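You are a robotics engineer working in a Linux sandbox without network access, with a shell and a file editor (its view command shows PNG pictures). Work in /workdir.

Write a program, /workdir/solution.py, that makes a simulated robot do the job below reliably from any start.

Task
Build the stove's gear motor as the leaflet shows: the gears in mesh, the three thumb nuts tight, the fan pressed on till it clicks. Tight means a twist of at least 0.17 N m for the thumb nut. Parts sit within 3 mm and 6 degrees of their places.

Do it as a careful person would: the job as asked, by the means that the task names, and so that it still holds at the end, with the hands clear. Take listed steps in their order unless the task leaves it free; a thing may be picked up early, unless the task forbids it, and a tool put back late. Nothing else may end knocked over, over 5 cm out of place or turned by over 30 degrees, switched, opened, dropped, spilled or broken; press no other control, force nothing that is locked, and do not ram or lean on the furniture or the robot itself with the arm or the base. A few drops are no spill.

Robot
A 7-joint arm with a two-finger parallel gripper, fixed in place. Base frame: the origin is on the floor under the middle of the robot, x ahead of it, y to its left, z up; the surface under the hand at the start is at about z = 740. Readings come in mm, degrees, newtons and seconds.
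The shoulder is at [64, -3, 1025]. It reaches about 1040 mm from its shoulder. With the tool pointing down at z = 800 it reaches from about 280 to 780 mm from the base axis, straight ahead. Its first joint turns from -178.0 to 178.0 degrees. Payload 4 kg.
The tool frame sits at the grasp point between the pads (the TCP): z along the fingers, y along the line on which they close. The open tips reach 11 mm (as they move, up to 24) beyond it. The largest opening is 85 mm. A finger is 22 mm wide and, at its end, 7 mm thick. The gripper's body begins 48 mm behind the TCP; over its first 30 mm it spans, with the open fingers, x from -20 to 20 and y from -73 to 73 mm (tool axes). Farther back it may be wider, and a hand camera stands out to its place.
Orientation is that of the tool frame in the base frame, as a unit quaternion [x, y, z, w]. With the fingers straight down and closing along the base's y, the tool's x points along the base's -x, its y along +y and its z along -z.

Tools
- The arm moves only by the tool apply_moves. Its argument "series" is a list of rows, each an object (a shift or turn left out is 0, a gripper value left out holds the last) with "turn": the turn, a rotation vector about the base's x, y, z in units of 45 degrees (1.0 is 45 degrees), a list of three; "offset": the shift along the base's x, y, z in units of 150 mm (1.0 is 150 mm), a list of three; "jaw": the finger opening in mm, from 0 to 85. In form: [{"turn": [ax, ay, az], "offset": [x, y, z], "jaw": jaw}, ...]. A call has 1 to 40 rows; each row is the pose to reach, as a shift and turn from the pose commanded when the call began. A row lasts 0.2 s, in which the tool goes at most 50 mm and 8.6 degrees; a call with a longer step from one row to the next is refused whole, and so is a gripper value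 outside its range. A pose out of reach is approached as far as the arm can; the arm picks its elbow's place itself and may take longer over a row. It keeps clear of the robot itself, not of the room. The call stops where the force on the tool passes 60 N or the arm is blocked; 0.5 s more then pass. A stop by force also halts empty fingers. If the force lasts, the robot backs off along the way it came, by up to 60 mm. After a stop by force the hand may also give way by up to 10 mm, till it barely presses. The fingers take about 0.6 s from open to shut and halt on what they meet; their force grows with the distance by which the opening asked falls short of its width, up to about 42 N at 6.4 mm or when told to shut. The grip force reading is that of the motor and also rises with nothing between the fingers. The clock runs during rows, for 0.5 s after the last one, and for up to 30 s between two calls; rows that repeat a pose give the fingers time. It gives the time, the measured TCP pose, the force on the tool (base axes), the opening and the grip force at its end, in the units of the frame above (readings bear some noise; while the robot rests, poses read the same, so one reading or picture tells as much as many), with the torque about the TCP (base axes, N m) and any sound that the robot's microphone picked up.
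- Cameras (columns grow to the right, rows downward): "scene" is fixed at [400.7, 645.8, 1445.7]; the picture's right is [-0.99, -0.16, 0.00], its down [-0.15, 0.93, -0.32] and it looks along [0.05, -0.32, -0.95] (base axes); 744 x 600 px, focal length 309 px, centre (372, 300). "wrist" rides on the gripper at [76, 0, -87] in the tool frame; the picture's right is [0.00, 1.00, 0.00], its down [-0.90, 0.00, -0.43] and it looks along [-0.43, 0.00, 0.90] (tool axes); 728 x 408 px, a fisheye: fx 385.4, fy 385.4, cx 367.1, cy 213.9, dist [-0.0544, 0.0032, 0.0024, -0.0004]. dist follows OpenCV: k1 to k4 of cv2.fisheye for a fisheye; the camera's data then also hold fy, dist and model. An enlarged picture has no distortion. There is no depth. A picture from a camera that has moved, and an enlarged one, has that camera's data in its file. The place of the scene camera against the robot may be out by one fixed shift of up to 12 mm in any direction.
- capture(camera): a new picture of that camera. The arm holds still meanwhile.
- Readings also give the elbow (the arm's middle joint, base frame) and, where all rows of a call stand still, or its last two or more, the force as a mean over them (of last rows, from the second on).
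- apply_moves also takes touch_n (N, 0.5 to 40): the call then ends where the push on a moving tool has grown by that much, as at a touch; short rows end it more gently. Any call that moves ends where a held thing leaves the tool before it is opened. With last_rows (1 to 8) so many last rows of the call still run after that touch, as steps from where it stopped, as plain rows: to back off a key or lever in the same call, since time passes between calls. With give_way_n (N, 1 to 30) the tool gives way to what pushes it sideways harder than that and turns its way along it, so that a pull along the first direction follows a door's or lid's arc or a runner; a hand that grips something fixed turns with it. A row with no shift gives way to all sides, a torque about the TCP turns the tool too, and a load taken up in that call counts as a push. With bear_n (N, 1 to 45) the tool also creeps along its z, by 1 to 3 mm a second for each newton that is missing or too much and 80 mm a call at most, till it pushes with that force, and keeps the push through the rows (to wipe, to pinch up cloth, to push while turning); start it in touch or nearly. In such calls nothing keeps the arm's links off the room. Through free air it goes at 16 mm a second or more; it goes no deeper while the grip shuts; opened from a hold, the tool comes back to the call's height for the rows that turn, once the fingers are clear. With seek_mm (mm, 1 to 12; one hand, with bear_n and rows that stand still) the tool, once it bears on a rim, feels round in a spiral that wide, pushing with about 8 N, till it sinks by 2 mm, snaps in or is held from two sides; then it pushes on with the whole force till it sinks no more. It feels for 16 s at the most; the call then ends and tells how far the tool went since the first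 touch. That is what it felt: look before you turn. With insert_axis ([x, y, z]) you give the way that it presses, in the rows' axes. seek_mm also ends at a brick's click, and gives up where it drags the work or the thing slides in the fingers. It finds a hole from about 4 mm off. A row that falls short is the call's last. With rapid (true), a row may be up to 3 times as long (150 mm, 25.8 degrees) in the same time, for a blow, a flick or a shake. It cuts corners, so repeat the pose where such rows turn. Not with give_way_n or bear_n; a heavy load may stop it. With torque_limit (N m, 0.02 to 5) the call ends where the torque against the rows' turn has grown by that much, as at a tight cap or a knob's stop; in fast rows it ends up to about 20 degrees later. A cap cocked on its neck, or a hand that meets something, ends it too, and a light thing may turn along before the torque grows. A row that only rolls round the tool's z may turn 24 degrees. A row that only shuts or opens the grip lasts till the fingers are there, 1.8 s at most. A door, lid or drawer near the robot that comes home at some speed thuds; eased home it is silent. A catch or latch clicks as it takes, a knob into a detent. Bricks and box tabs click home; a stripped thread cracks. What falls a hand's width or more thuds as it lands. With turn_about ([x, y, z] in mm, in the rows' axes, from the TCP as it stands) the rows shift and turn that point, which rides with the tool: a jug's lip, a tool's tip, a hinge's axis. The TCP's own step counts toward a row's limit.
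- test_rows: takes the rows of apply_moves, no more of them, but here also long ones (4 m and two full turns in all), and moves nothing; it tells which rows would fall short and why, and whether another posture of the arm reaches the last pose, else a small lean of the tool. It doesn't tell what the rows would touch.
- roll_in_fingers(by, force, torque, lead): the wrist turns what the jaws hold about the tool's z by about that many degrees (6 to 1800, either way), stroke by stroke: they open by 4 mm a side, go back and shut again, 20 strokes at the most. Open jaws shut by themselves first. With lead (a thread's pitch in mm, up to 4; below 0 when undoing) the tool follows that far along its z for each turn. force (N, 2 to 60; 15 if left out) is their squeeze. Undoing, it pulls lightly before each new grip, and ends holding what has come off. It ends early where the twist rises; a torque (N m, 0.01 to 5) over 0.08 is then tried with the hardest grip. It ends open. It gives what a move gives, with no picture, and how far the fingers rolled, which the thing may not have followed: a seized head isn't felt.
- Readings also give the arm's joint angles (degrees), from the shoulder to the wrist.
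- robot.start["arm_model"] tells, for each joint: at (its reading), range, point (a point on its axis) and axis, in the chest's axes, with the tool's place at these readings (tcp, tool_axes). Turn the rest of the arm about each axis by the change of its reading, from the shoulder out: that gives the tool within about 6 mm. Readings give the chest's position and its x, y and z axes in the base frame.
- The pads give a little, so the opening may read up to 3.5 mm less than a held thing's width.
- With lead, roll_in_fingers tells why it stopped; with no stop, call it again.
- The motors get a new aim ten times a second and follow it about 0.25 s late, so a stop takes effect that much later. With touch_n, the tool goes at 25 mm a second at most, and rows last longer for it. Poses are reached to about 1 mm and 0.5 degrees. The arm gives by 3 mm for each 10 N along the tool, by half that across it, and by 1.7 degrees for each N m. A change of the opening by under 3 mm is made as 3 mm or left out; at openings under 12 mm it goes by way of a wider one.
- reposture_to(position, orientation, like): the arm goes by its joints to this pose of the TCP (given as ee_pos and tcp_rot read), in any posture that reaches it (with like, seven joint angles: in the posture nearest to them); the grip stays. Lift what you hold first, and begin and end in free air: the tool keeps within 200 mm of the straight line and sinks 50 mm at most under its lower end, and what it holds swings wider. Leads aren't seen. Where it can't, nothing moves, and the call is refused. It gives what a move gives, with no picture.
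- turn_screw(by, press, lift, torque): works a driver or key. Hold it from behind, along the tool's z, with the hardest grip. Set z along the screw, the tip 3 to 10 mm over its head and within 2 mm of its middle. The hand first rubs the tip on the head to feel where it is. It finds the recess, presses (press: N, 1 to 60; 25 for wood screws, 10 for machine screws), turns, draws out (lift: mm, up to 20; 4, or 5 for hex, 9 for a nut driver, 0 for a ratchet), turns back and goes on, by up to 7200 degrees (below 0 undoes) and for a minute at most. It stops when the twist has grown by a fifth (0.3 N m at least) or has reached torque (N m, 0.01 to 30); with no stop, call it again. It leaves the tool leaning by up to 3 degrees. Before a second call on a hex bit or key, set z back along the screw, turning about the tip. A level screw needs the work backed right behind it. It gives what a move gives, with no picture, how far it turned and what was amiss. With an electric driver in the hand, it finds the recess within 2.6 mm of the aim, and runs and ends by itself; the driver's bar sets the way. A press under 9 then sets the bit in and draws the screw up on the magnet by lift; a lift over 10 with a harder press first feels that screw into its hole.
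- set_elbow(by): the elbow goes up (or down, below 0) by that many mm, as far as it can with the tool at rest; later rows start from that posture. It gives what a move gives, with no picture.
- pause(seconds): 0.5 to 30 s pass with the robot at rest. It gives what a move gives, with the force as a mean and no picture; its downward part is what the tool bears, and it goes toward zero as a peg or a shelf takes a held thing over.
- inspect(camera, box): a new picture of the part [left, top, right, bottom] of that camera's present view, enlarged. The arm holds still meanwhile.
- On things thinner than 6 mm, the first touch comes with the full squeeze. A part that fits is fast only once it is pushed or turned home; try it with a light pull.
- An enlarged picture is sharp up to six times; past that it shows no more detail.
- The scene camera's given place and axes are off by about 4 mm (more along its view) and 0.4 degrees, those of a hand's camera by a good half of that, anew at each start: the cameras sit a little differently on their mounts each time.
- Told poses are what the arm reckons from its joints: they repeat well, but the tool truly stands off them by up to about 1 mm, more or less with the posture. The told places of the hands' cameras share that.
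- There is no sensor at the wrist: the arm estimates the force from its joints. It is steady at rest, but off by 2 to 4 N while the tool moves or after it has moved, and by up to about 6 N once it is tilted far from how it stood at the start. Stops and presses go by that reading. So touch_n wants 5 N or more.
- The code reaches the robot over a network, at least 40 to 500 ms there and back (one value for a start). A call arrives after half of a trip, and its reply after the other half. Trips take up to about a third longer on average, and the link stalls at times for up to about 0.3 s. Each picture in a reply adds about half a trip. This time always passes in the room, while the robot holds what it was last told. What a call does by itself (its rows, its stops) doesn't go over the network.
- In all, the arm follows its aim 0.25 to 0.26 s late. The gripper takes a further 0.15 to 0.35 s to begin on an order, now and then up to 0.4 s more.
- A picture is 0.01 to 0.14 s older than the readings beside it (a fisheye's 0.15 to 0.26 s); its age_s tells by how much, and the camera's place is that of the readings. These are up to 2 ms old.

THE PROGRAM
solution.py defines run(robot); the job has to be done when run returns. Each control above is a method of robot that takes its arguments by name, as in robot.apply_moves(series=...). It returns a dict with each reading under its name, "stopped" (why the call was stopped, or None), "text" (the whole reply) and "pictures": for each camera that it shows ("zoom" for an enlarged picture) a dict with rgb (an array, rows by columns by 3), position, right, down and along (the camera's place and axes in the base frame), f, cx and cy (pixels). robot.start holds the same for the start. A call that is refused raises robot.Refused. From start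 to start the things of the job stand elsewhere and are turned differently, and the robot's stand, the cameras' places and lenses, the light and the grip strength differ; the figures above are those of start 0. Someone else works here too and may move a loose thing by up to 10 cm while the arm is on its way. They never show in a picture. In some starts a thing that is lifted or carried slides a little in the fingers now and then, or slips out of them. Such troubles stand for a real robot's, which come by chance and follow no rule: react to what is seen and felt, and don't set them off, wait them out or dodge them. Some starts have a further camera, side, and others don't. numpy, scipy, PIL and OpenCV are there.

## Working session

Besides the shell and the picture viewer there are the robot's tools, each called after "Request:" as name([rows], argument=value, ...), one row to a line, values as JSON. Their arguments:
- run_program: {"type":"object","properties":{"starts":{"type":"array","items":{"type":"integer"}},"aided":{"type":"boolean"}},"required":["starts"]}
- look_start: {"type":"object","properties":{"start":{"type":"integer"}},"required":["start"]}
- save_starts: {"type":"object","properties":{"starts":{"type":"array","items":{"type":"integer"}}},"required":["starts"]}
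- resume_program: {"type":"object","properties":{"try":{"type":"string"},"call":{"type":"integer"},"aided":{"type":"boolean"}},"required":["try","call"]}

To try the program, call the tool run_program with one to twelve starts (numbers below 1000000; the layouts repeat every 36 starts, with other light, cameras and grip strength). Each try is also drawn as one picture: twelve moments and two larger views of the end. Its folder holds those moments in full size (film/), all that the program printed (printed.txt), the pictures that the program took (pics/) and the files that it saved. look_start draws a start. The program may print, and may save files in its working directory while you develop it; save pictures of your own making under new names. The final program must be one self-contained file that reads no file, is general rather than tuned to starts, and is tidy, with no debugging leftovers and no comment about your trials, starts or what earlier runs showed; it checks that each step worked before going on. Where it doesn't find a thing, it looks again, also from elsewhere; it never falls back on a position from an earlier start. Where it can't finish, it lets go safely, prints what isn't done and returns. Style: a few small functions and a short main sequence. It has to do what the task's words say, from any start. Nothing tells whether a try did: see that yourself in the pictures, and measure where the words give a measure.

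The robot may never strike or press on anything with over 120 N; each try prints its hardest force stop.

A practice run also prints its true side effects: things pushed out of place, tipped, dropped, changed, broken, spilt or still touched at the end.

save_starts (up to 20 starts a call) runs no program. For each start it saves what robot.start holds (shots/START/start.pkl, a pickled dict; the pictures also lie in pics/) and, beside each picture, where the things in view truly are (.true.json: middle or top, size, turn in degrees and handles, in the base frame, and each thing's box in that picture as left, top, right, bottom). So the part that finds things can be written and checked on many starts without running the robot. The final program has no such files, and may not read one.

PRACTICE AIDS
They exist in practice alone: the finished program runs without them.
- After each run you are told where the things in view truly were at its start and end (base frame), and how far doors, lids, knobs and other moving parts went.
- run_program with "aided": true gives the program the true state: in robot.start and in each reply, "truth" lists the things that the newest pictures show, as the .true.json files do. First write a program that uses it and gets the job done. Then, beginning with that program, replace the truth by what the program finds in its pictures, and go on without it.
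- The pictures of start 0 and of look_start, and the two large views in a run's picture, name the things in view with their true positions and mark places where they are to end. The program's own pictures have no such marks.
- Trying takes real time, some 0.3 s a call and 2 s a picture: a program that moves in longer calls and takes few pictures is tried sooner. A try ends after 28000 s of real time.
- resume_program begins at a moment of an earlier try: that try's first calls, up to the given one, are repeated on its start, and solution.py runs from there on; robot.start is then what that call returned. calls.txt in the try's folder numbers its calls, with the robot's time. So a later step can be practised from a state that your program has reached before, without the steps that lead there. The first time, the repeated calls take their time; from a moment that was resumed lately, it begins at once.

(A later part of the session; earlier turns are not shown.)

```bash
cd /workdir; cat src/40_view.py src/50_spot.py; cat dev/final.sh
```

```text
# ---------------------------------------------------------------- pictures and edge fitting

@functools.lru_cache(20)
def blurred(view, level):
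    """The picture, with its shadows and its highlights stretched so that edges show in both."""
    light = (np.arange(256, dtype=np.float32) + 8) / 263
    tones = np.sqrt(light) - 0.08 * (np.log(1.06 - light) + light / 1.06)
    return cv2.GaussianBlur(tones[view.rgb], (0, 0), 0.8 * 2 ** (level / 2))


class View:
    """An undistorted picture, the place of its camera and the things (shape, pose) known to be in the way."""

    def __init__(self, picture, mount=np.eye(4), screens=()):
        axes = np.column_stack([picture[name] for name in ("right", "down", "along")])
        self.told = frame(Rotation.from_matrix(axes).as_matrix(), picture["position"])
        self.pose = self.told @ mount
        self.f, self.centre = picture["f"], np.array([picture["cx"], picture["cy"]]) - 0.5
        self.rgb, self.screens, self.original = np.ascontiguousarray(picture["rgb"]), list(screens), self

    @property
    def eye(self):
        return self.pose[:3, 3]

    @property
    def middle(self):
        """The direction in which the picture's middle lies."""
        return unit(self.pose[:3, :3] @ [*(np.array(self.rgb.shape[1::-1]) / 2 - self.centre), self.f])

    def behind(self, things):
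        """The same view with further things in the way."""
        view = copy.copy(self)
        view.screens = self.screens + list(things)
        return view

    def project(self, points):
        local = (points - self.eye) @ self.pose[:3, :3]
        return self.centre + self.f * local[..., :2] / np.maximum(local[..., 2:], 1)

    def scale(self, point):
        """Pixels to the millimetre at that point."""
        return self.f / max((point - self.eye) @ self.pose[:3, 2], 1)

    def shows(self, points, margin=3):
        uv = self.project(points)
        seen = ((uv > margin) & (uv < np.array(self.rgb.shape[1::-1]) - margin)).all(-1)
        for shape, pose in self.screens:
            back = inverse(pose)
            seen[seen] = ~shape.hides(carry(back, points[seen]), carry(back, self.eye), 0.3)
        return seen

    def tones(self, blur):
        return blurred(self.original, max(0, round(2 * np.log2(blur / 0.8))))

    def outline(self, shape, pose, every=1):
        """The shape's edge points that show (in its own frame), their pixels and their normals."""
        points, tangents = shape.edges(carry(inverse(pose), self.eye), every)
        seen = self.shows(carry(pose, points))
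        points, tangents = points[seen], tangents[seen]
        uv = self.project(carry(pose, points))
        along = unit(self.project(carry(pose, points + 0.1 * tangents)) - uv)
        return points, uv, along[:, ::-1] * (1, -1)

    def snap(self, uv, normals, reach):
        """How far along each normal (pixels, within reach) the picture's edge lies, and how clear it is (0 to 1)."""
        if not len(uv):
            return np.zeros(0), np.zeros(0)
        step, ticks = max(0.5, reach / 8), np.arange(-10, 11)
        span = max(step, 1.0)
        grid = (uv[:, None, None] + normals[:, None, None] * (ticks * step)[:, None, None]
                + (normals[:, ::-1] * (1, -1))[:, None, None] * np.array([-1.5, 0, 1.5])[:, None] * span)
        taps = cv2.remap(self.tones(0.8 * span), grid.reshape(len(uv), -1, 2).astype(np.float32), None,
                         cv2.INTER_LINEAR, borderMode=cv2.BORDER_REPLICATE)
        profile = taps.reshape(len(uv), len(ticks), 3, 3).mean(2)
        slope = np.linalg.norm(profile[:, 2:] - profile[:, :-2], axis=2) * span / step
        before, peak, after = slope[:, :-2], slope[:, 1:-1], slope[:, 2:]
        clear = peak ** 2 / (peak ** 2 + 0.05 ** 2) * ((peak >= before) & (peak > after))
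        best = (clear * peak ** 0.25 * np.exp(-0.5 * (ticks[2:-2] * step / (0.7 * reach)) ** 2)).argmax(1)
        before, peak, after, clear = (a[np.arange(len(uv)), best] for a in (before, peak, after, clear))
        between = 0.5 * (after - before) / np.maximum(2 * peak - before - after, 1e-6)
        return (ticks[2:-2][best] + between.clip(-0.5, 0.5)) * step, clear


def adjust(pairs, place, spread, reaches, x=None):
    """The parameters x that lay each (view, shape) of pairs, at the poses place(x), on its picture's edges.

    spread tells how far each parameter may be from zero; reaches, how far (mm) to look for edges in each round.
    """
    spread = np.asarray(spread, float)
    x = np.zeros(len(spread)) if x is None else x
    for reach in reaches:
        found = []
        for (view, shape), pose in zip(pairs, place(x)):
            points, uv, normals = view.outline(shape, pose, 1 if reach < 1.5 else 2)
            scale = view.scale(pose[:3, 3])
            off, clear = view.snap(uv, normals, max(reach * scale, 1.5))
            found.append((view, points, normals / scale, ((uv * normals).sum(1) + off) / scale, clear))

        def misses(x):
            return np.concatenate([(view.project(carry(pose, points)) * normals).sum(1) - aim
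                                   for (view, points, normals, aim, _), pose in zip(found, place(x))])

        miss, clear = misses(x), np.concatenate([f[4] for f in found])
        slopes = np.column_stack([(misses(x + d) - miss) / 0.01 for d in 0.01 * np.eye(len(x))])
        change = np.zeros(len(x))
        for width in (0.6 * reach, 0.35 * reach, 0.25 * reach):
            weight = clear / (1 + ((miss + slopes @ change) / width) ** 2) ** 2 / (0.4 + 0.5 * reach) ** 2
            change = -np.linalg.solve(slopes.T * weight @ slopes + np.diag(spread ** -2.0),
                                      slopes.T * weight @ miss + x / spread ** 2)
        x = x + change
    return x


def narrowing(reach):
    return np.geomspace(reach, 0.5, 2 + int(3 * np.log(2 * reach)))


def borne_out(view, shape, pose):
    """How surely (0 to 1) the picture has an edge at each of the shape's edge points, and at those that run the worst way."""
    _, uv, normals = view.outline(shape, pose)
    slack = max(0.45 * view.scale(pose[:3, 3]), 1.0)
    off, clear = view.snap(uv, normals, 2.5 * slack)
    marks = clear * np.exp(-0.5 * (off / slack) ** 4)
    return marks, linalg.eigvalsh(normals.T * marks @ normals, normals.T @ normals + np.eye(2))[0]


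class Fit:
    """The pose, shifted and turned along the axes of the frame about, at which the shape fits the pictures best.

    share is the part of its edges that they bear out, crosswise that of those running the worst way;
    weight grows with the share and with the number of edges.
    Each picture may be off by a little; with lead, the first is taken as it is.
    """

    def __init__(self, views, shape, pose, about, spread, reaches=(3, 2, 1.5, 1, 0.7, 0.5), lead=False):
        if not views:
            raise Trouble("there is no picture to go by")
        plays = [1e-3] + [1.0] * (len(views) - 1) if lead or len(views) == 1 else [0.5] * len(views)

        def place(x):
            self.pose = nudged(about, x) @ inverse(about) @ pose
            return [moved(self.pose, view.pose[:3, :2] @ off) for view, off in zip(views, x[6:].reshape(-1, 2))]

        x = adjust([(view, shape) for view in views], place, [*spread, *np.repeat(plays, 2)], reaches)
        marks, worst = zip(*(borne_out(view, shape, seen) for view, seen in zip(views, place(x))))
        self.shares, self.crosswise, marks = [m.sum() / (len(m) + 5) for m in marks], np.mean(worst), np.concatenate(marks)
        self.share = marks.sum() / (len(marks) + 10)
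        self.weight = (self.share - 0.25) * np.sqrt(len(marks) / len(views))


def tinted(rgb, tint):
    return tint(*np.moveaxis(rgb.astype(np.float32), -1, 0)).astype(np.float32)


def facing(view, point, mm, half):
    """The view as a camera would have it that looks straight at the point, with mm to the pixel, 2 * half across."""
    rot = (swing(view.pose[:3, 2], point - view.eye) @ view.pose)[:3, :3]
    f = np.linalg.norm(point - view.eye) / mm
    source = np.array([[view.f, 0, view.centre[0]], [0, view.f, view.centre[1]], [0, 0, 1]])
    warp = source @ view.pose[:3, :3].T @ rot @ np.linalg.inv([[f, 0, half], [0, f, half], [0, 0, 1]])
    smooth = cv2.GaussianBlur(view.rgb, (0, 0), max(0.3, 0.4 * mm * view.scale(point)))
    rgb = cv2.warpPerspective(smooth, warp, (2 * half, 2 * half), flags=cv2.INTER_LINEAR | cv2.WARP_INVERSE_MAP,
                              borderMode=cv2.BORDER_REPLICATE)
    return View(dict(right=rot[:, 0], down=rot[:, 1], along=rot[:, 2], position=view.eye, f=f,
                     cx=half + 0.5, cy=half + 0.5, rgb=rgb))


def edge_layers(view):
    """How clear an edge there is in each of eight directions, at half the picture's size."""
    dx, dy = (cv2.Sobel(view.tones(0.8), -1, *order) / 4 for order in ((1, 0), (0, 1)))
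    cross, odd = 2 * (dx * dy).sum(2), (dx * dx - dy * dy).sum(2)
    power, direction = np.hypot(cross, odd), np.arctan2(cross, odd)
    clear = power / (power + 0.06 ** 2)
    layers = np.array([cv2.GaussianBlur(cv2.dilate(clear * np.cos(direction - k * np.pi / 4).clip(0) ** 2, np.ones((3, 3))),
                                        (0, 0), 1.3)[::2, ::2] for k in range(8)], np.float32)
    return layers - 0.6 * layers.mean(0)


def search(views, kind, around, radius, attitudes):
    """The likeliest rough poses, upright and not, of a thing of that kind in one of the attitudes.

    Its middle is within radius of the point, and its foot from 16 mm under it to 10 mm over it.
    """
    cell = kind.size / 36
    slide, margin = int((radius + 25) / cell), 24
    across = np.arange(-radius, radius + 0.1, cell)
    heights = around[2] + np.arange(-16, 14 + kind.size / 2, 1.5 * cell)
    spots = np.stack(np.meshgrid(heights, around[0] + across, around[1] + across, indexing="ij"), -1)[..., [1, 2, 0]]
    patches = []
    for view in views:
        patch = facing(view, around, cell / 2, 2 * (slide + margin))
        layers = np.concatenate([edge_layers(patch), tinted(patch.rgb, kind.tint)[None, ::2, ::2]])
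        cells = np.rint((patch.project(spots) - patch.centre) / 2 + slide).astype(int).clip(0, 2 * slide - 1)
        windows = sliding_window_view(layers, (2 * slide, 2 * slide), (1, 2))
        patches.append((patch, windows, cells[..., 1] * 2 * slide + cells[..., 0]))
    found = []
    for attitude in attitudes:
        middle = around - Z * (6 + carry(attitude, kind.shape.hull - kind.middle)[:, 2].min())
        pose = shift(*middle) @ attitude @ shift(*-kind.middle)
        levels = np.flatnonzero(abs(heights - middle[2] - 3) < 13 + cell)
        total = np.zeros((len(levels), len(across), len(across)), np.float32)
        for patch, windows, cells in patches:
            _, uv, normals = patch.outline(kind.sketch, pose)
            bins = np.rint(np.arctan2(normals[:, 1], normals[:, 0]) * 8 / np.pi).astype(int) % 8
            edge, flesh = (np.rint((pixels - patch.project(middle)) / 2 + margin).astype(int).clip(0, 2 * margin).T
                           for pixels in (uv, patch.project(carry(pose, kind.flesh))))
            score = windows[bins, edge[1], edge[0]].sum(0) / (len(uv) + 5) + 0.4 * windows[8, flesh[1], flesh[0]].mean(0)
            total += score.ravel()[cells[levels]]
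        level, i, j = np.unravel_index(total.argmax(), total.shape)
        found.append((total.max(), moved(pose, spots[levels[level], i, j] - middle)))
    found.sort(key=lambda one: -one[0])
    best = {True: [], False: []}
    for score, pose in found:
        group = best[tilt(pose) < 20]
        if score > 0.75 * found[0][0] and len(group) < 2 and all(kind.apart(pose, other) > 3.5 * cell for other in group):
            group.append(pose)
    return best[True] + best[False]

# ---------------------------------------------------------------- finding things

SURE = 0.58  # the share of a part's edges that the pictures bear out where there is no doubt of it
PINE = np.array([216, 189, 143])  # the wood's colour in neutral light


def lattice(xs, ys, step):
    return np.stack(np.meshgrid(np.arange(*xs, step), np.arange(*ys, step), [0.0], indexing="ij"), -1)[:, :, 0]


def laid_flat(view, image, grid):
    """The image's values at the grid's points; NaN where they don't show."""
    values = cv2.remap(image, view.project(grid).astype(np.float32), None, cv2.INTER_LINEAR)
    return np.where(view.shows(grid.reshape(-1, 3)).reshape(values.shape), values, np.nan)


def best_match(grid, plans, stamps, yaws):
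    """The pose at which each stamp's points cover most of its plan, and the product of the shares."""
    axes = np.array([grid[1, 0] - grid[0, 0], grid[0, 1] - grid[0, 0]])
    best = 0, None
    for yaw in yaws:
        score = 1
        for plan, stamp in zip(plans, stamps):
            cells = np.rint(carry(turn(Z * yaw), stamp.reshape(-1, 3)) @ axes.T / (axes[0] @ axes[0])).astype(int)
            kernel = np.zeros([2 * abs(cells).max() + 1] * 2, np.float32)
            np.add.at(kernel, tuple(cells.T + len(kernel) // 2), 1 / len(cells))
            score = score * cv2.filter2D(np.nan_to_num(plan), -1, kernel, borderType=cv2.BORDER_CONSTANT)
        if score.max() > best[0]:
            best = score.max(), shift(*grid.reshape(-1, 3)[score.argmax()]) @ turn(Z * yaw)
    return best


def spot_base(view):
    """How well the picture shows a green plate in a wooden frame, and roughly where, with the robot at its -y."""
    grid, block = lattice((-400, 1000), (-1000, 1000), 4) + Z * PLATE, lattice((-114, 115), (-70, 71), 4)
    inner = (abs(block) < (92, 54, 1)).all(2)
    smooth = cv2.GaussianBlur(view.rgb, (0, 0), 0.8)
    plans = [laid_flat(view, tinted(smooth, tint), grid) for tint in (green, wooden)]
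    score, middle = best_match(grid, plans, [block[inner], block[~inner]], range(0, 180, 4))
    if middle is None:
        return 0, None
    return score, middle @ turn(Z * 180 * (carry(inverse(middle), SHOULDER)[1] > 0)) @ shift(-BASE_MIDDLE, 0, 0)


def base_as_seen(view, rough, yaws=(0,)):
    """The base's pose in one picture, from a pose up to 12 mm off."""
    middle = rough @ shift(BASE_MIDDLE, 0, 0)
    starts = [middle @ shift(*off) @ turn(Z * yaw) @ inverse(middle) @ rough
              for off in lattice((-10, 11), (-10, 11), 5).reshape(-1, 3) for yaw in yaws]
    fits = (Fit([view], BASE, start, middle, (5, 5, 4, 0.02, 0.02, 2), narrowing(3.5)) for start in starts)
    return max(fits, key=lambda fit: fit.share).pose


def calibrate(views, rough):
    """The base's pose and the hand camera's true seat on its mount, from pictures taken all round the base."""
    def place(x):
        return [view.pose @ inverse(moved(nudged(view.told, x[6:12]), play)) @ nudged(base, x[:6])
                for view, play in zip(views, x[12:].reshape(-1, 3))]

    first = base_as_seen(views[0], rough, (-2, 2))
    base = shift(*first[:2, 3], PLATE) @ turn(Z * bearing(first[:3, 0]))
    plays = [(base - base_as_seen(view, base))[:3, 3] for view in views]
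    spread = [8, 8, 0.1, 0.02, 0.02, 4, 2.5, 2.5, 2.5, 0.2, 0.2, 0.2] + [0.3] * (3 * len(views))
    guess = np.r_[np.zeros(12), np.ravel(plays)]
    x = adjust([(view, BASE) for view in views], place, spread, (1.5, 1.5, 1, 1, 0.7, 0.5, 0.5), guess)
    mount = nudged(np.eye(4), x[6:12])
    for view in views:
        view.pose = view.told @ mount
    return nudged(base, x[:6]), mount


def white_balance(view):
    """Gains for red, green and blue that undo the picture's colour cast, going by the pine of the table and the boards."""
    gains = (PINE / np.median(view.rgb[tinted(view.rgb, wooden) > 0], 0)) ** 0.75
    return (gains / gains[1]).clip(0.85, 1.18)


def clutter(views, grid, known=()):
    """How thick the edges lie at the grid's points in every picture, leaving out those of the known (shape, pose)."""
    plans = []
    for view in views:
        scale = view.scale(view.eye + view.middle * (view.eye[2] - TABLE) / -view.middle[2])
        slopes = [cv2.Sobel(view.tones(0.35 * scale), -1, *order) * 0.11 * max(scale, 2.3) for order in ((1, 0), (0, 1))]
        power = (slopes[0] ** 2 + slopes[1] ** 2).sum(2)
        told = np.zeros(power.shape, np.uint8)
        for shape, pose in known:
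            rims = carry(pose, shape.hull)
            for u, v in view.project(rims[view.shows(rims)]).astype(int):
                cv2.circle(told, (u, v), int(3.5 * scale), 1, -1)
        plans.append(laid_flat(view, cv2.GaussianBlur(power / (power + 0.16 ** 2) * (1 - told), (0, 0), 4 * scale), grid))
    return np.where(np.isfinite(plans).sum(0) > 1, np.fmin.reduce(plans), 0).astype(np.float32)


def find_fixtures(views, base):
    """The two boards and the leaflet as (shape, pose), and how far the table's edge is in front of the base."""
    grid = carry(base, lattice((-560, 640), (-330, 330), 2))
    grid[..., 2] = BOARD
    busy = clutter(views, grid, [(BASE, base), (PLINTH, base)]).clip(0, 0.15) / 0.15
    yaws, found = bearing(base[:3, 0]) + np.arange(-30, 31, 2), []
    for board in (PEG_BOARD, PARTS_BOARD):
        _, pose = best_match(grid, [busy], [board.points[board.points[:, 2] == 0]], yaws)
        showing = [view for view in views if view.shows(carry(pose, board.points)).mean() > 0.2]
        found.append((board, Fit(showing, board, pose, pose, (5, 5, 0.01, 0.01, 0.01, 3), (5, 4, 3, 2, 1.5, 1)).pose))
    print_area, before = lattice((-200, 201), (0, 25), 4), lattice((-230, 231), (-24, -7), 4)
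    beside = lattice((-250, 251), (0, 25), 4)
    blank = np.vstack([before.reshape(-1, 3), *[beside[abs(beside[..., 0]) > 222]] * 5])
    _, foot = best_match(grid, [busy, 1 - busy], [print_area, blank], yaws)
    found.append((LEAFLET, foot @ shift(0, 0, TABLE - BOARD) @ LEAFLET_LEAN))
    return found, 330 - 2 * np.median(busy[:, :80], 0).argmax()


def tint_share(views, kind, pose):
    shares = []
    for view in views:
        points = carry(pose, kind.flesh)
        u, v = view.project(points[view.shows(points)]).astype(int).T
        shares.extend(tinted(view.rgb[v, u], kind.tint))
    return sum(shares) / (len(shares) + 1)


def best_views(views, spot):
    showing = (view for view in views if view.shows(spot[None], 25)[0])
    return sorted(showing, key=lambda view: angle(spot - view.eye, view.middle))[:3]


def stood_up(kind, pose, level):
    """The pose set upright on that level, with its middle over the same spot."""
    upright = swing(pose[:3, 2], Z) @ pose
    return moved(upright, np.r_[(carry(pose, kind.middle) - carry(upright, kind.middle))[:2], level - upright[2, 3]])


def polished(views, kind, rough):
    """The best fit that a rough pose leads to; one that stands on a level surface is favoured."""
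    reaches, fits = narrowing(kind.size / 16 + 2.2), []
    for pose in kind.phases(rough):
        middle = carry(pose, kind.middle)
        fits.append(Fit(views, kind.shape, pose, shift(*middle), (10, 10, 10, 15, 15, 15), reaches))
        for level in LEVELS:
            if tilt(pose) < 33 and abs(middle[2] - kind.middle[2] - level) < 4 + kind.size / 9:
                upright = stood_up(kind, pose, level)
                fits.append(Fit(views, kind.shape, upright, upright, (10, 10, 0.01, 0.01, 0.01, 15), reaches))
                fits[-1].weight *= 1.08
    return max(fits, key=lambda fit: fit.weight)


def identify(bench, views, spot, thorough, radius=0):
    """The missing part that, at rest over the spot, accounts best for the pictures; or None."""
    views, parts = [view.behind(bench.parts()) for view in best_views(views, spot)], []
    patches = [facing(view, spot, 1, 33 + radius).rgb for view in views]
    for kind in dict.fromkeys(bench.missing()):
        if len(views) < 2 or max(tinted(patch, kind.tint).sum() for patch in patches) < 60:
            continue
        attitudes = kind.attitudes(180 if thorough or kind.period < 20 else 15 if kind is TOP else 30)
        for rough in search(views, kind, spot, max(kind.size / 2 + 8, radius), attitudes):
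            fit = polished(views, kind, rough)
            # Any dark straight edge looks somewhat like a lying sleeve.
            least_share = 0.6 if kind is SLEEVE and abs(fit.pose[2, 2]) < 0.8 else 0.47
            if (fit.share > least_share and fit.crosswise > 0.3 and tint_share(views, kind, fit.pose) > 0.2
                    and bench.admits(kind, fit.pose)):
                parts.append(Part(kind, fit.pose, views, fit.share, fit.weight))
                parts[-1].fit = fit  #dev
    return max(parts, key=lambda part: part.weight, default=None)


def finds_on_table(bench, views, thorough):
    """What seems to lie at the places where the pictures have edges that nothing known accounts for."""
    if not bench.missing():
        return
    grid = bench.grid()
    busy = cv2.GaussianBlur(clutter(views, grid, bench.things()), (0, 0), 3) * bench.before_leaflet(grid)
    for _ in range(45):
        if not bench.missing() or busy.max() < 0.035:
            break
        spot = grid.reshape(-1, 3)[busy.argmax()]
        busy[np.linalg.norm(grid - spot, axis=2) < 20] = 0
        part = identify(bench, views, spot, thorough)
        DEBUG(spot, part, thorough)  #dev
        if part:
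            yield part
        if part and part.share > SURE:
            close = np.linalg.norm(grid - part.middle, axis=2) < part.kind.size / 2 + 30
            busy[close] *= part.kind.shape.distance(carry(inverse(part.pose), grid[close])) > 16


def finds_on_base(bench, views):
    spots = carry(bench.base, list(itertools.product((120, 37, -46), (-41, 41), range(-8, 100, 26))))
    return filter(None, (identify(bench, views, spot, True, 43) for spot in spots if bench.missing()))


def find_parts(bench, views):
    """Adds to the loose parts those of the missing ones that the pictures show: the clearest finds first."""
    rounds = [(finds_on_table(bench, views, False), SURE), (finds_on_table(bench, views, True), 0),
              (finds_on_base(bench, views), SURE)]
    for finds, least_share in rounds[len(bench.missing()) < 3:]:
        unclear = []
        for part in finds:
            (bench.loose if part.share > (0.65 if tilt(part.pose) < 12 else 0.75) else unclear).append(part)
        for part in sorted(unclear, key=lambda part: -part.weight):
            if part.share > least_share and part.kind in bench.missing() and bench.admits(part.kind, part.pose):
                bench.loose.append(part)
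cat src/[1-9]*.py | grep -v '#dev$' > solution.py
python - <<'P'
import ast,builtins,re,symtable
src=open('solution.py').read(); tree=ast.parse(src)
top=symtable.symtable(src,'s','exec'); defined={s.get_name() for s in top.get_symbols() if s.is_assigned() or s.is_imported() or s.is_namespace()}
used=set()
def walk(t):
    for s in t.get_symbols():
        if s.is_referenced() and (s.is_global() or t is top): used.add(s.get_name())
        if t.get_type()=='function' and s.is_local() and not s.is_referenced() and s.get_name() not in ('_','.0','self') and not any(s.get_name() in [x.get_name() for x in c.get_symbols()] for c in t.get_children()): print('unused local',t.get_name(),s.get_name())
    for c in t.get_children(): walk(c)
walk(top)
print('undefined',sorted(used-defined-set(dir(builtins)))); print('unused',sorted(defined-used))
attrs={n.attr for n in ast.walk(tree) if isinstance(n,ast.Attribute) and isinstance(n.ctx,ast.Load)}
print('unused attrs',sorted({n.attr for n in ast.walk(tree) if isinstance(n,ast.Attribute) and isinstance(n.ctx,ast.Store)}-attrs), [m.name for c in tree.body if isinstance(c,ast.ClassDef) for m in c.body if isinstance(m,ast.FunctionDef) and m.name not in attrs and m.name[0]!='_'])
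print('lines',src.count('\n'),'long',[(i+1,len(l)) for i,l in enumerate(src.split('\n')) if len(l)>135], re.findall(r'truth|pickle|open\(|#dev',src))
P
```

```bash
cd /workdir; sh dev/final.sh; cp solution.py dev/final_v5.py; python -c "import ast;ast.parse(open('solution.py').read())"; grep -n "log(\|note(\|shot(\|where(arm" solution.py
```

```text
unused local circle radius
unused local circle z
unused local black g
unused local blue g
unused local edge_layers direction
unused local edge_layers clear
unused local spot_base smooth
unused local base_as_seen yaws
unused local fingers wide
unused local fingers back
unused local paced mm
unused local paced degrees
unused local rows jaw
unused local rows now
unused local travel lift_needed
unused local grips ways
unused local turnings flips
unused local to_rest righted
unused local placed fall
unused local placed standing
unused local parts but
unused local free_spots disc
unused local room points
unused local lambda pose
unused local find_base middle
unused local find_base azimuth
unused local survey arm
unused local survey aslant
unused local look_round arm
unused local look_round distance
unused local look_round spot
unused local refit bench
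unused local lambda x
unused local seen_on_seat bench
unused local seen_on_seat seat
unused local seen_on_seat yaws
unused local seen_on_seat spread
undefined []
unused ['_', 'run']
unused attrs [] []
lines 1623 long [] []
351:    tones = np.sqrt(light) - 0.08 * (np.log(1.06 - light) + light / 1.06)
459:    return np.geomspace(reach, 0.5, 2 + int(3 * np.log(2 * reach)))
```

Request:
run_program(starts=[400,403,415,417,424,431])

```text
start 400: the program ran to its end; ended at 1653 s after 557 calls; force stops 0; side effects: none; picture: runs/044_start400/film.png
truly, at the start (base frame, mm): flanged bush middle [565.0, 29.0, 747.0], turned 121.0 degrees; output gear middle [565.0, -304.0, 792.0], turned 106.0 degrees; brass gear middle [767.0, -108.0, 758.0], turned 105.0 degrees; nylon gear middle [699.0, -265.0, 753.0], turned -39.0 degrees; spacer sleeve middle [395.0, -118.0, 765.0], turned -40.0 degrees; spacer sleeve middle [492.0, -51.0, 765.0], turned 91.0 degrees; spacer sleeve middle [348.0, -280.0, 765.0], turned 14.0 degrees; motor rotor middle [373.0, -168.0, 780.0], turned -58.0 degrees; top plate middle [222.0, -674.0, 775.0], turned -144.0 degrees; motor coil middle [449.0, -489.0, 761.0], turned -37.0 degrees; bearing bridge middle [252.0, -294.0, 759.0], turned -107.0 degrees; thumb nut middle [154.0, -439.0, 747.0], turned -166.0 degrees; thumb nut middle [62.0, -726.0, 759.0], turned 156.0 degrees; thumb nut middle [59.0, -447.0, 747.0], turned -15.0 degrees; cooling fan middle [-17.0, -598.0, 762.0], turned 93.0 degrees; parts board middle [154.0, -634.0, 752.0], turned -144.0 degrees
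truly, at the end (base frame, mm): output gear middle [428.0, -365.0, 807.0], turned 82.0 degrees; brass gear middle [402.0, -390.0, 796.0], turned 15.0 degrees; nylon gear middle [376.0, -416.0, 801.0], turned -72.0 degrees; motor rotor middle [352.0, -440.0, 835.0], turned -59.0 degrees; top plate middle [401.0, -391.0, 826.0], turned -135.0 degrees; motor coil middle [342.0, -449.0, 839.0], turned -137.0 degrees; bearing bridge middle [353.0, -439.0, 842.0], turned -135.0 degrees; thumb nut middle [321.0, -408.0, 865.0], turned -148.0 degrees; thumb nut middle [458.0, -334.0, 830.0], turned -154.0 degrees; thumb nut middle [384.0, -471.0, 865.0], turned 27.0 degrees; cooling fan middle [353.0, -440.0, 876.0], turned 135.0 degrees; gear motor leaflet middle [591.0, -649.0, 873.0], turned -139.0 degrees; parts board middle [154.0, -634.0, 752.0], turned -144.0 degrees; peg board middle [584.0, -154.0, 761.0], turned -135.0 degrees
the nut is not where it was; looking again
The gear motor is built.

start 403: the program ran to its end; ended at 2182 s after 750 calls; force stops 0; side effects: none; picture: runs/044_start403/film.png
truly, at the start (base frame, mm): flanged bush middle [479.0, -44.0, 751.0], turned 12.0 degrees; output gear middle [417.0, 15.0, 781.0], turned 160.0 degrees; brass gear middle [706.0, 160.0, 759.0], turned -177.0 degrees; nylon gear middle [626.0, -59.0, 760.0], turned 73.0 degrees; spacer sleeve middle [698.0, 221.0, 765.0], turned -40.0 degrees; spacer sleeve middle [710.0, 41.0, 765.0], turned -160.0 degrees; spacer sleeve middle [566.0, 67.0, 777.0], turned 178.0 degrees; motor rotor middle [589.0, 157.0, 792.0], turned -117.0 degrees; top plate middle [715.0, -505.0, 775.0], turned -91.0 degrees; motor coil middle [559.0,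 -390.0, 763.0], turned 76.0 degrees; bearing bridge middle [699.0, -234.0, 759.0], turned -178.0 degrees; thumb nut middle [397.0, -397.0, 747.0], turned 34.0 degrees; thumb nut middle [423.0, -585.0, 747.0], turned 131.0 degrees; thumb nut middle [625.0, -525.0, 759.0], turned 30.0 degrees; cooling fan middle [476.0, -696.0, 750.0], turned 56.0 degrees; peg board middle [580.0, 95.0, 761.0], turned -90.0 degrees
truly, at the end (base frame, mm): output gear middle [611.0, -156.0, 807.0], turned 145.0 degrees; brass gear middle [610.0, -192.0, 796.0], turned 127.0 degrees; nylon gear middle [610.0, -229.0, 801.0], turned -25.0 degrees; spacer sleeve middle [566.0, -262.0, 789.0], turned -84.0 degrees; spacer sleeve middle [610.0, -112.0, 789.0], turned 150.0 degrees; motor rotor middle [611.0, -262.0, 835.0], turned -132.0 degrees; top plate middle [610.0, -193.0, 826.0], turned -90.0 degrees; motor coil middle [611.0, -277.0, 839.0], turned -90.0 degrees; bearing bridge middle [610.0, -262.0, 842.0], turned 90.0 degrees; thumb nut middle [566.0, -262.0, 865.0], turned 48.0 degrees; thumb nut middle [610.0, -112.0, 830.0], turned -177.0 degrees; thumb nut middle [654.0, -262.0, 865.0], turned 25.0 degrees; cooling fan middle [611.0, -262.0, 876.0], turned 105.0 degrees; gear motor leaflet middle [863.0, -108.0, 873.0], turned -85.0 degrees; parts board middle [643.0, -534.0, 752.0], turned -91.0 degrees; peg board middle [580.0, 95.0, 761.0], turned -90.0 degrees
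a part slipped from the fingers; looking again
the fingers met something at the bush; looking again
the bridge is not where it was; looking again
a part slipped from the fingers; looking again
The gear motor is built.

start 415: the program ran to its end; ended at 2567 s after 833 calls; force stops 0; side effects: none; picture: runs/044_start415/film.png
truly, at the start (base frame, mm): flanged bush middle [439.0, 94.0, 759.0], turned 23.0 degrees; output gear middle [553.0, 194.0, 792.0], turned -77.0 degrees; brass gear middle [622.0, 311.0, 758.0], turned 172.0 degrees; nylon gear middle [533.0, 34.0, 765.0], turned 57.0 degrees; spacer sleeve middle [611.0, -25.0, 765.0], turned 88.0 degrees; spacer sleeve middle [333.0, 38.0, 748.0], turned 164.0 degrees; spacer sleeve middle [381.0, -9.0, 765.0], turned -24.0 degrees; motor rotor middle [387.0, 213.0, 792.0], turned -83.0 degrees; top plate middle [600.0, -392.0, 775.0], turned -97.0 degrees; motor coil middle [414.0, -322.0, 769.0], turned -143.0 degrees; bearing bridge middle [342.0, -182.0, 759.0], turned -93.0 degrees; thumb nut middle [310.0, -404.0, 747.0], turned -113.0 degrees; thumb nut middle [442.0, -250.0, 747.0], turned -15.0 degrees; thumb nut middle [429.0, -144.0, 751.0], turned 23.0 degrees; cooling fan middle [588.0, -550.0, 762.0], turned -122.0 degrees; parts board middle [524.0, -415.0, 752.0], turned -97.0 degrees
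truly, at the end (base frame, mm): output gear middle [510.0, -56.0, 807.0], turned -125.0 degrees; brass gear middle [510.0, -93.0, 796.0], turned 80.0 degrees; nylon gear middle [510.0, -128.0, 801.0], turned 25.0 degrees; spacer sleeve middle [510.0, -12.0, 789.0], turned 43.0 degrees; spacer sleeve middle [466.0, -162.0, 789.0], turned 79.0 degrees; spacer sleeve middle [554.0, -162.0, 789.0], turned -39.0 degrees; motor rotor middle [511.0, -162.0, 835.0], turned -113.0 degrees; top plate middle [510.0, -93.0, 826.0], turned -90.0 degrees; motor coil middle [510.0, -177.0, 839.0], turned -90.0 degrees; bearing bridge middle [511.0, -162.0, 842.0], turned -90.0 degrees; thumb nut middle [510.0, -12.0, 830.0], turned -46.0 degrees; thumb nut middle [554.0, -162.0, 865.0], turned 58.0 degrees; thumb nut middle [466.0, -162.0, 865.0], turned -155.0 degrees; cooling fan middle [511.0, -162.0, 876.0], turned -88.0 degrees; parts board middle [524.0, -415.0, 752.0], turned -97.0 degrees; gear motor leaflet middle [822.0, -42.0, 873.0], turned -92.0 degrees
the nut lies otherwise than it seemed; looking again
the nut lies otherwise than it seemed; looking again
the arm did not get there (stopped in row 13: the force on the tool changed by as much as was asked; the commanded pose now lies on the row's line, as far along as the tool got); looking again
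a part slipped from the fingers; looking again
The gear motor is built.

start 417: the program ran to its end; ended at 1651 s after 539 calls; force stops 0; side effects: none; picture: runs/044_start417/film.png
truly, at the start (base frame, mm): flanged bush middle [341.0, 182.0, 747.0], turned 104.0 degrees; output gear middle [607.0, 25.0, 778.0], turned 82.0 degrees; brass gear middle [468.0, 371.0, 758.0], turned -100.0 degrees; nylon gear middle [647.0, -71.0, 753.0], turned 1.0 degrees; spacer sleeve middle [387.0, -4.0, 765.0], turned -16.0 degrees; spacer sleeve middle [575.0, 360.0, 765.0], turned -55.0 degrees; spacer sleeve middle [630.0, 125.0, 765.0], turned 61.0 degrees; motor rotor middle [291.0, 123.0, 780.0], turned 72.0 degrees; top plate middle [546.0, -373.0, 775.0], turned -90.0 degrees; motor coil middle [415.0, -430.0, 766.0], turned 140.0 degrees; bearing bridge middle [622.0, -171.0, 759.0], turned -38.0 degrees; thumb nut middle [345.0, -234.0, 747.0], turned 68.0 degrees; thumb nut middle [354.0, -325.0, 759.0], turned 176.0 degrees; thumb nut middle [500.0, -222.0, 750.0], turned -33.0 degrees; cooling fan middle [400.0, -593.0, 750.0], turned -140.0 degrees; peg board middle [488.0, 176.0, 761.0], turned -93.0 degrees
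truly, at the end (base frame, mm): output gear middle [511.0, -56.0, 806.0], turned 66.0 degrees; brass gear middle [510.0, -92.0, 796.0], turned 155.0 degrees; nylon gear middle [510.0, -129.0, 801.0], turned 13.0 degrees; spacer sleeve middle [510.0, -12.0, 789.0], turned -61.0 degrees; spacer sleeve middle [466.0, -162.0, 789.0], turned -100.0 degrees; motor rotor middle [510.0, -162.0, 835.0], turned 26.0 degrees; top plate middle [510.0, -93.0, 826.0], turned -90.0 degrees; motor coil middle [510.0, -176.0, 839.0], turned -90.0 degrees; bearing bridge middle [510.0, -162.0, 842.0], turned -90.0 degrees; thumb nut middle [554.0, -162.0, 865.0], turned 117.0 degrees; thumb nut middle [510.0, -12.0, 830.0], turned -133.0 degrees; thumb nut middle [466.0, -162.0, 865.0], turned -6.0 degrees; cooling fan middle [510.0, -162.0, 876.0], turned -89.0 degrees; parts board middle [474.0, -404.0, 752.0], turned -90.0 degrees; gear motor leaflet middle [833.0, 19.0, 873.0], turned -84.0 degrees; peg board middle [488.0, 176.0, 761.0], turned -93.0 degrees
The gear motor is built.

start 424: the program ran to its end; ended at 1586 s after 522 calls; force stops 0; side effects: none; picture: runs/044_start424/film.png
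truly, at the start (base frame, mm): flanged bush middle [544.0, 482.0, 759.0], turned 141.0 degrees; output gear middle [415.0, 575.0, 781.0], turned -94.0 degrees; brass gear middle [680.0, 551.0, 758.0], turned -121.0 degrees; nylon gear middle [352.0, 315.0, 753.0], turned 68.0 degrees; spacer sleeve middle [385.0, 475.0, 765.0], turned 90.0 degrees; spacer sleeve middle [513.0, 553.0, 777.0], turned -130.0 degrees; spacer sleeve middle [420.0, 656.0, 765.0], turned -55.0 degrees; motor rotor middle [701.0, 221.0, 780.0], turned -65.0 degrees; top plate middle [620.0, -41.0, 775.0], turned -85.0 degrees; motor coil middle [649.0, 140.0, 764.0], turned 25.0 degrees; bearing bridge middle [378.0, -64.0, 750.0], turned 2.0 degrees; thumb nut middle [371.0, 65.0, 747.0], turned 37.0 degrees; thumb nut middle [498.0, -98.0, 759.0], turned 127.0 degrees; thumb nut middle [401.0, -269.0, 747.0], turned 163.0 degrees; cooling fan middle [441.0, -163.0, 762.0], turned 110.0 degrees; peg board middle [525.0, 482.0, 761.0], turned -92.0 degrees
truly, at the end (base frame, mm): output gear middle [560.0, 244.0, 807.0], turned -114.0 degrees; brass gear middle [560.0, 208.0, 796.0], turned -109.0 degrees; nylon gear middle [560.0, 171.0, 801.0], turned 34.0 degrees; spacer sleeve middle [560.0, 288.0, 789.0], turned 75.0 degrees; spacer sleeve middle [516.0, 138.0, 789.0], turned -101.0 degrees; motor rotor middle [560.0, 138.0, 835.0], turned -80.0 degrees; top plate middle [560.0, 207.0, 826.0], turned -90.0 degrees; motor coil middle [560.0, 124.0, 839.0], turned -90.0 degrees; bearing bridge middle [559.0, 138.0, 842.0], turned 90.0 degrees; thumb nut middle [516.0, 138.0, 865.0], turned 17.0 degrees; thumb nut middle [604.0, 138.0, 865.0], turned 137.0 degrees; thumb nut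 middle [560.0, 288.0, 830.0], turned -108.0 degrees; cooling fan middle [560.0, 138.0, 876.0], turned 151.0 degrees; parts board middle [551.0, -78.0, 752.0], turned -85.0 degrees; gear motor leaflet middle [853.0, 96.0, 873.0], turned -90.0 degrees; peg board middle [525.0, 482.0, 761.0], turned -92.0 degrees
The gear motor is built.

start 431: the program ran to its end; ended at 2201 s after 719 calls; force stops 0; side effects: none; picture: runs/044_start431/film.png
truly, at the start (base frame, mm): flanged bush middle [313.0, 651.0, 747.0], turned 0.0 degrees; output gear middle [497.0, 468.0, 781.0], turned -32.0 degrees; brass gear middle [248.0, 522.0, 770.0], turned 82.0 degrees; nylon gear middle [175.0, 348.0, 753.0], turned -159.0 degrees; spacer sleeve middle [145.0, 596.0, 777.0], turned 83.0 degrees; spacer sleeve middle [122.0, 504.0, 777.0], turned 56.0 degrees; spacer sleeve middle [363.0, 304.0, 765.0], turned 45.0 degrees; motor rotor middle [356.0, 167.0, 780.0], turned -139.0 degrees; top plate middle [735.0, 98.0, 775.0], turned -43.0 degrees; motor coil middle [634.0, 280.0, 762.0], turned -30.0 degrees; bearing bridge middle [516.0, 67.0, 766.0], turned 100.0 degrees; thumb nut middle [825.0, 162.0, 747.0], turned -10.0 degrees; thumb nut middle [834.0, -7.0, 759.0], turned -15.0 degrees; thumb nut middle [631.0, -158.0, 747.0], turned 86.0 degrees; cooling fan middle [773.0, -103.0, 762.0], turned 24.0 degrees; peg board middle [245.0, 519.0, 761.0], turned -46.0 degrees
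truly, at the end (base frame, mm): output gear middle [471.0, 321.0, 807.0], turned 70.0 degrees; brass gear middle [496.0, 296.0, 796.0], turned 3.0 degrees; nylon gear middle [522.0, 270.0, 801.0], turned 167.0 degrees; spacer sleeve middle [515.0, 215.0, 789.0], turned 39.0 degrees; spacer sleeve middle [439.0, 353.0, 789.0], turned 0.0 degrees; motor rotor middle [546.0, 246.0, 835.0], turned -124.0 degrees; top plate middle [497.0, 295.0, 826.0], turned -45.0 degrees; motor coil middle [556.0, 235.0, 839.0], turned -45.0 degrees; bearing bridge middle [545.0, 246.0, 842.0], turned 135.0 degrees; thumb nut middle [515.0, 215.0, 865.0], turned 23.0 degrees; thumb nut middle [577.0, 278.0, 865.0], turned 0.0 degrees; thumb nut middle [440.0, 352.0, 830.0], turned 153.0 degrees; cooling fan middle [546.0, 246.0, 876.0], turned 60.0 degrees; parts board middle [709.0, 24.0, 752.0], turned -43.0 degrees; gear motor leaflet middle [628.0, 583.0, 873.0], turned -51.0 degrees
the output gear is not where it was; looking again
the fan did not click; looking again
The gear motor is built.
```

```bash
cd /workdir; ls runs/044_start431; tail -45 runs/044_start431/calls.txt | cut -c1-260
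```

```text
calls.txt
film
film.png
pics
printed.txt
solution.py
675 2106.4 s apply_moves
676 2113.0 s apply_moves
677 2114.6 s apply_moves
678 2114.9 s inspect
679 2116.2 s apply_moves
680 2119.6 s apply_moves
681 2121.2 s apply_moves
682 2121.5 s inspect
683 2122.7 s apply_moves
684 2127.3 s apply_moves
685 2129.0 s apply_moves
686 2129.3 s inspect
687 2133.4 s apply_moves
688 2138.2 s apply_moves
689 2142.4 s apply_moves
690 2142.7 s inspect
691 2144.3 s apply_moves
692 2147.3 s apply_moves
693 2148.7 s apply_moves
694 2150.7 s apply_moves
695 2153.1 s apply_moves
696 2156.3 s apply_moves
697 2160.1 s apply_moves
698 2160.4 s inspect
699 2162.8 s apply_moves
700 2164.6 s apply_moves
701 2166.4 s apply_moves
702 2169.0 s apply_moves
703 2170.6 s apply_moves
704 2173.1 s apply_moves
705 2175.9 s apply_moves
706 2176.9 s apply_moves
707 2178.3 s apply_moves
708 2179.9 s apply_moves
709 2181.6 s apply_moves
710 2182.9 s apply_moves
711 2184.3 s apply_moves
712 2185.8 s apply_moves
713 2187.2 s apply_moves
714 2189.8 s apply_moves
715 2192.3 s apply_moves
716 2194.7 s apply_moves
717 2197.5 s apply_moves
718 2197.8 s inspect
719 2200.9 s apply_moves
```

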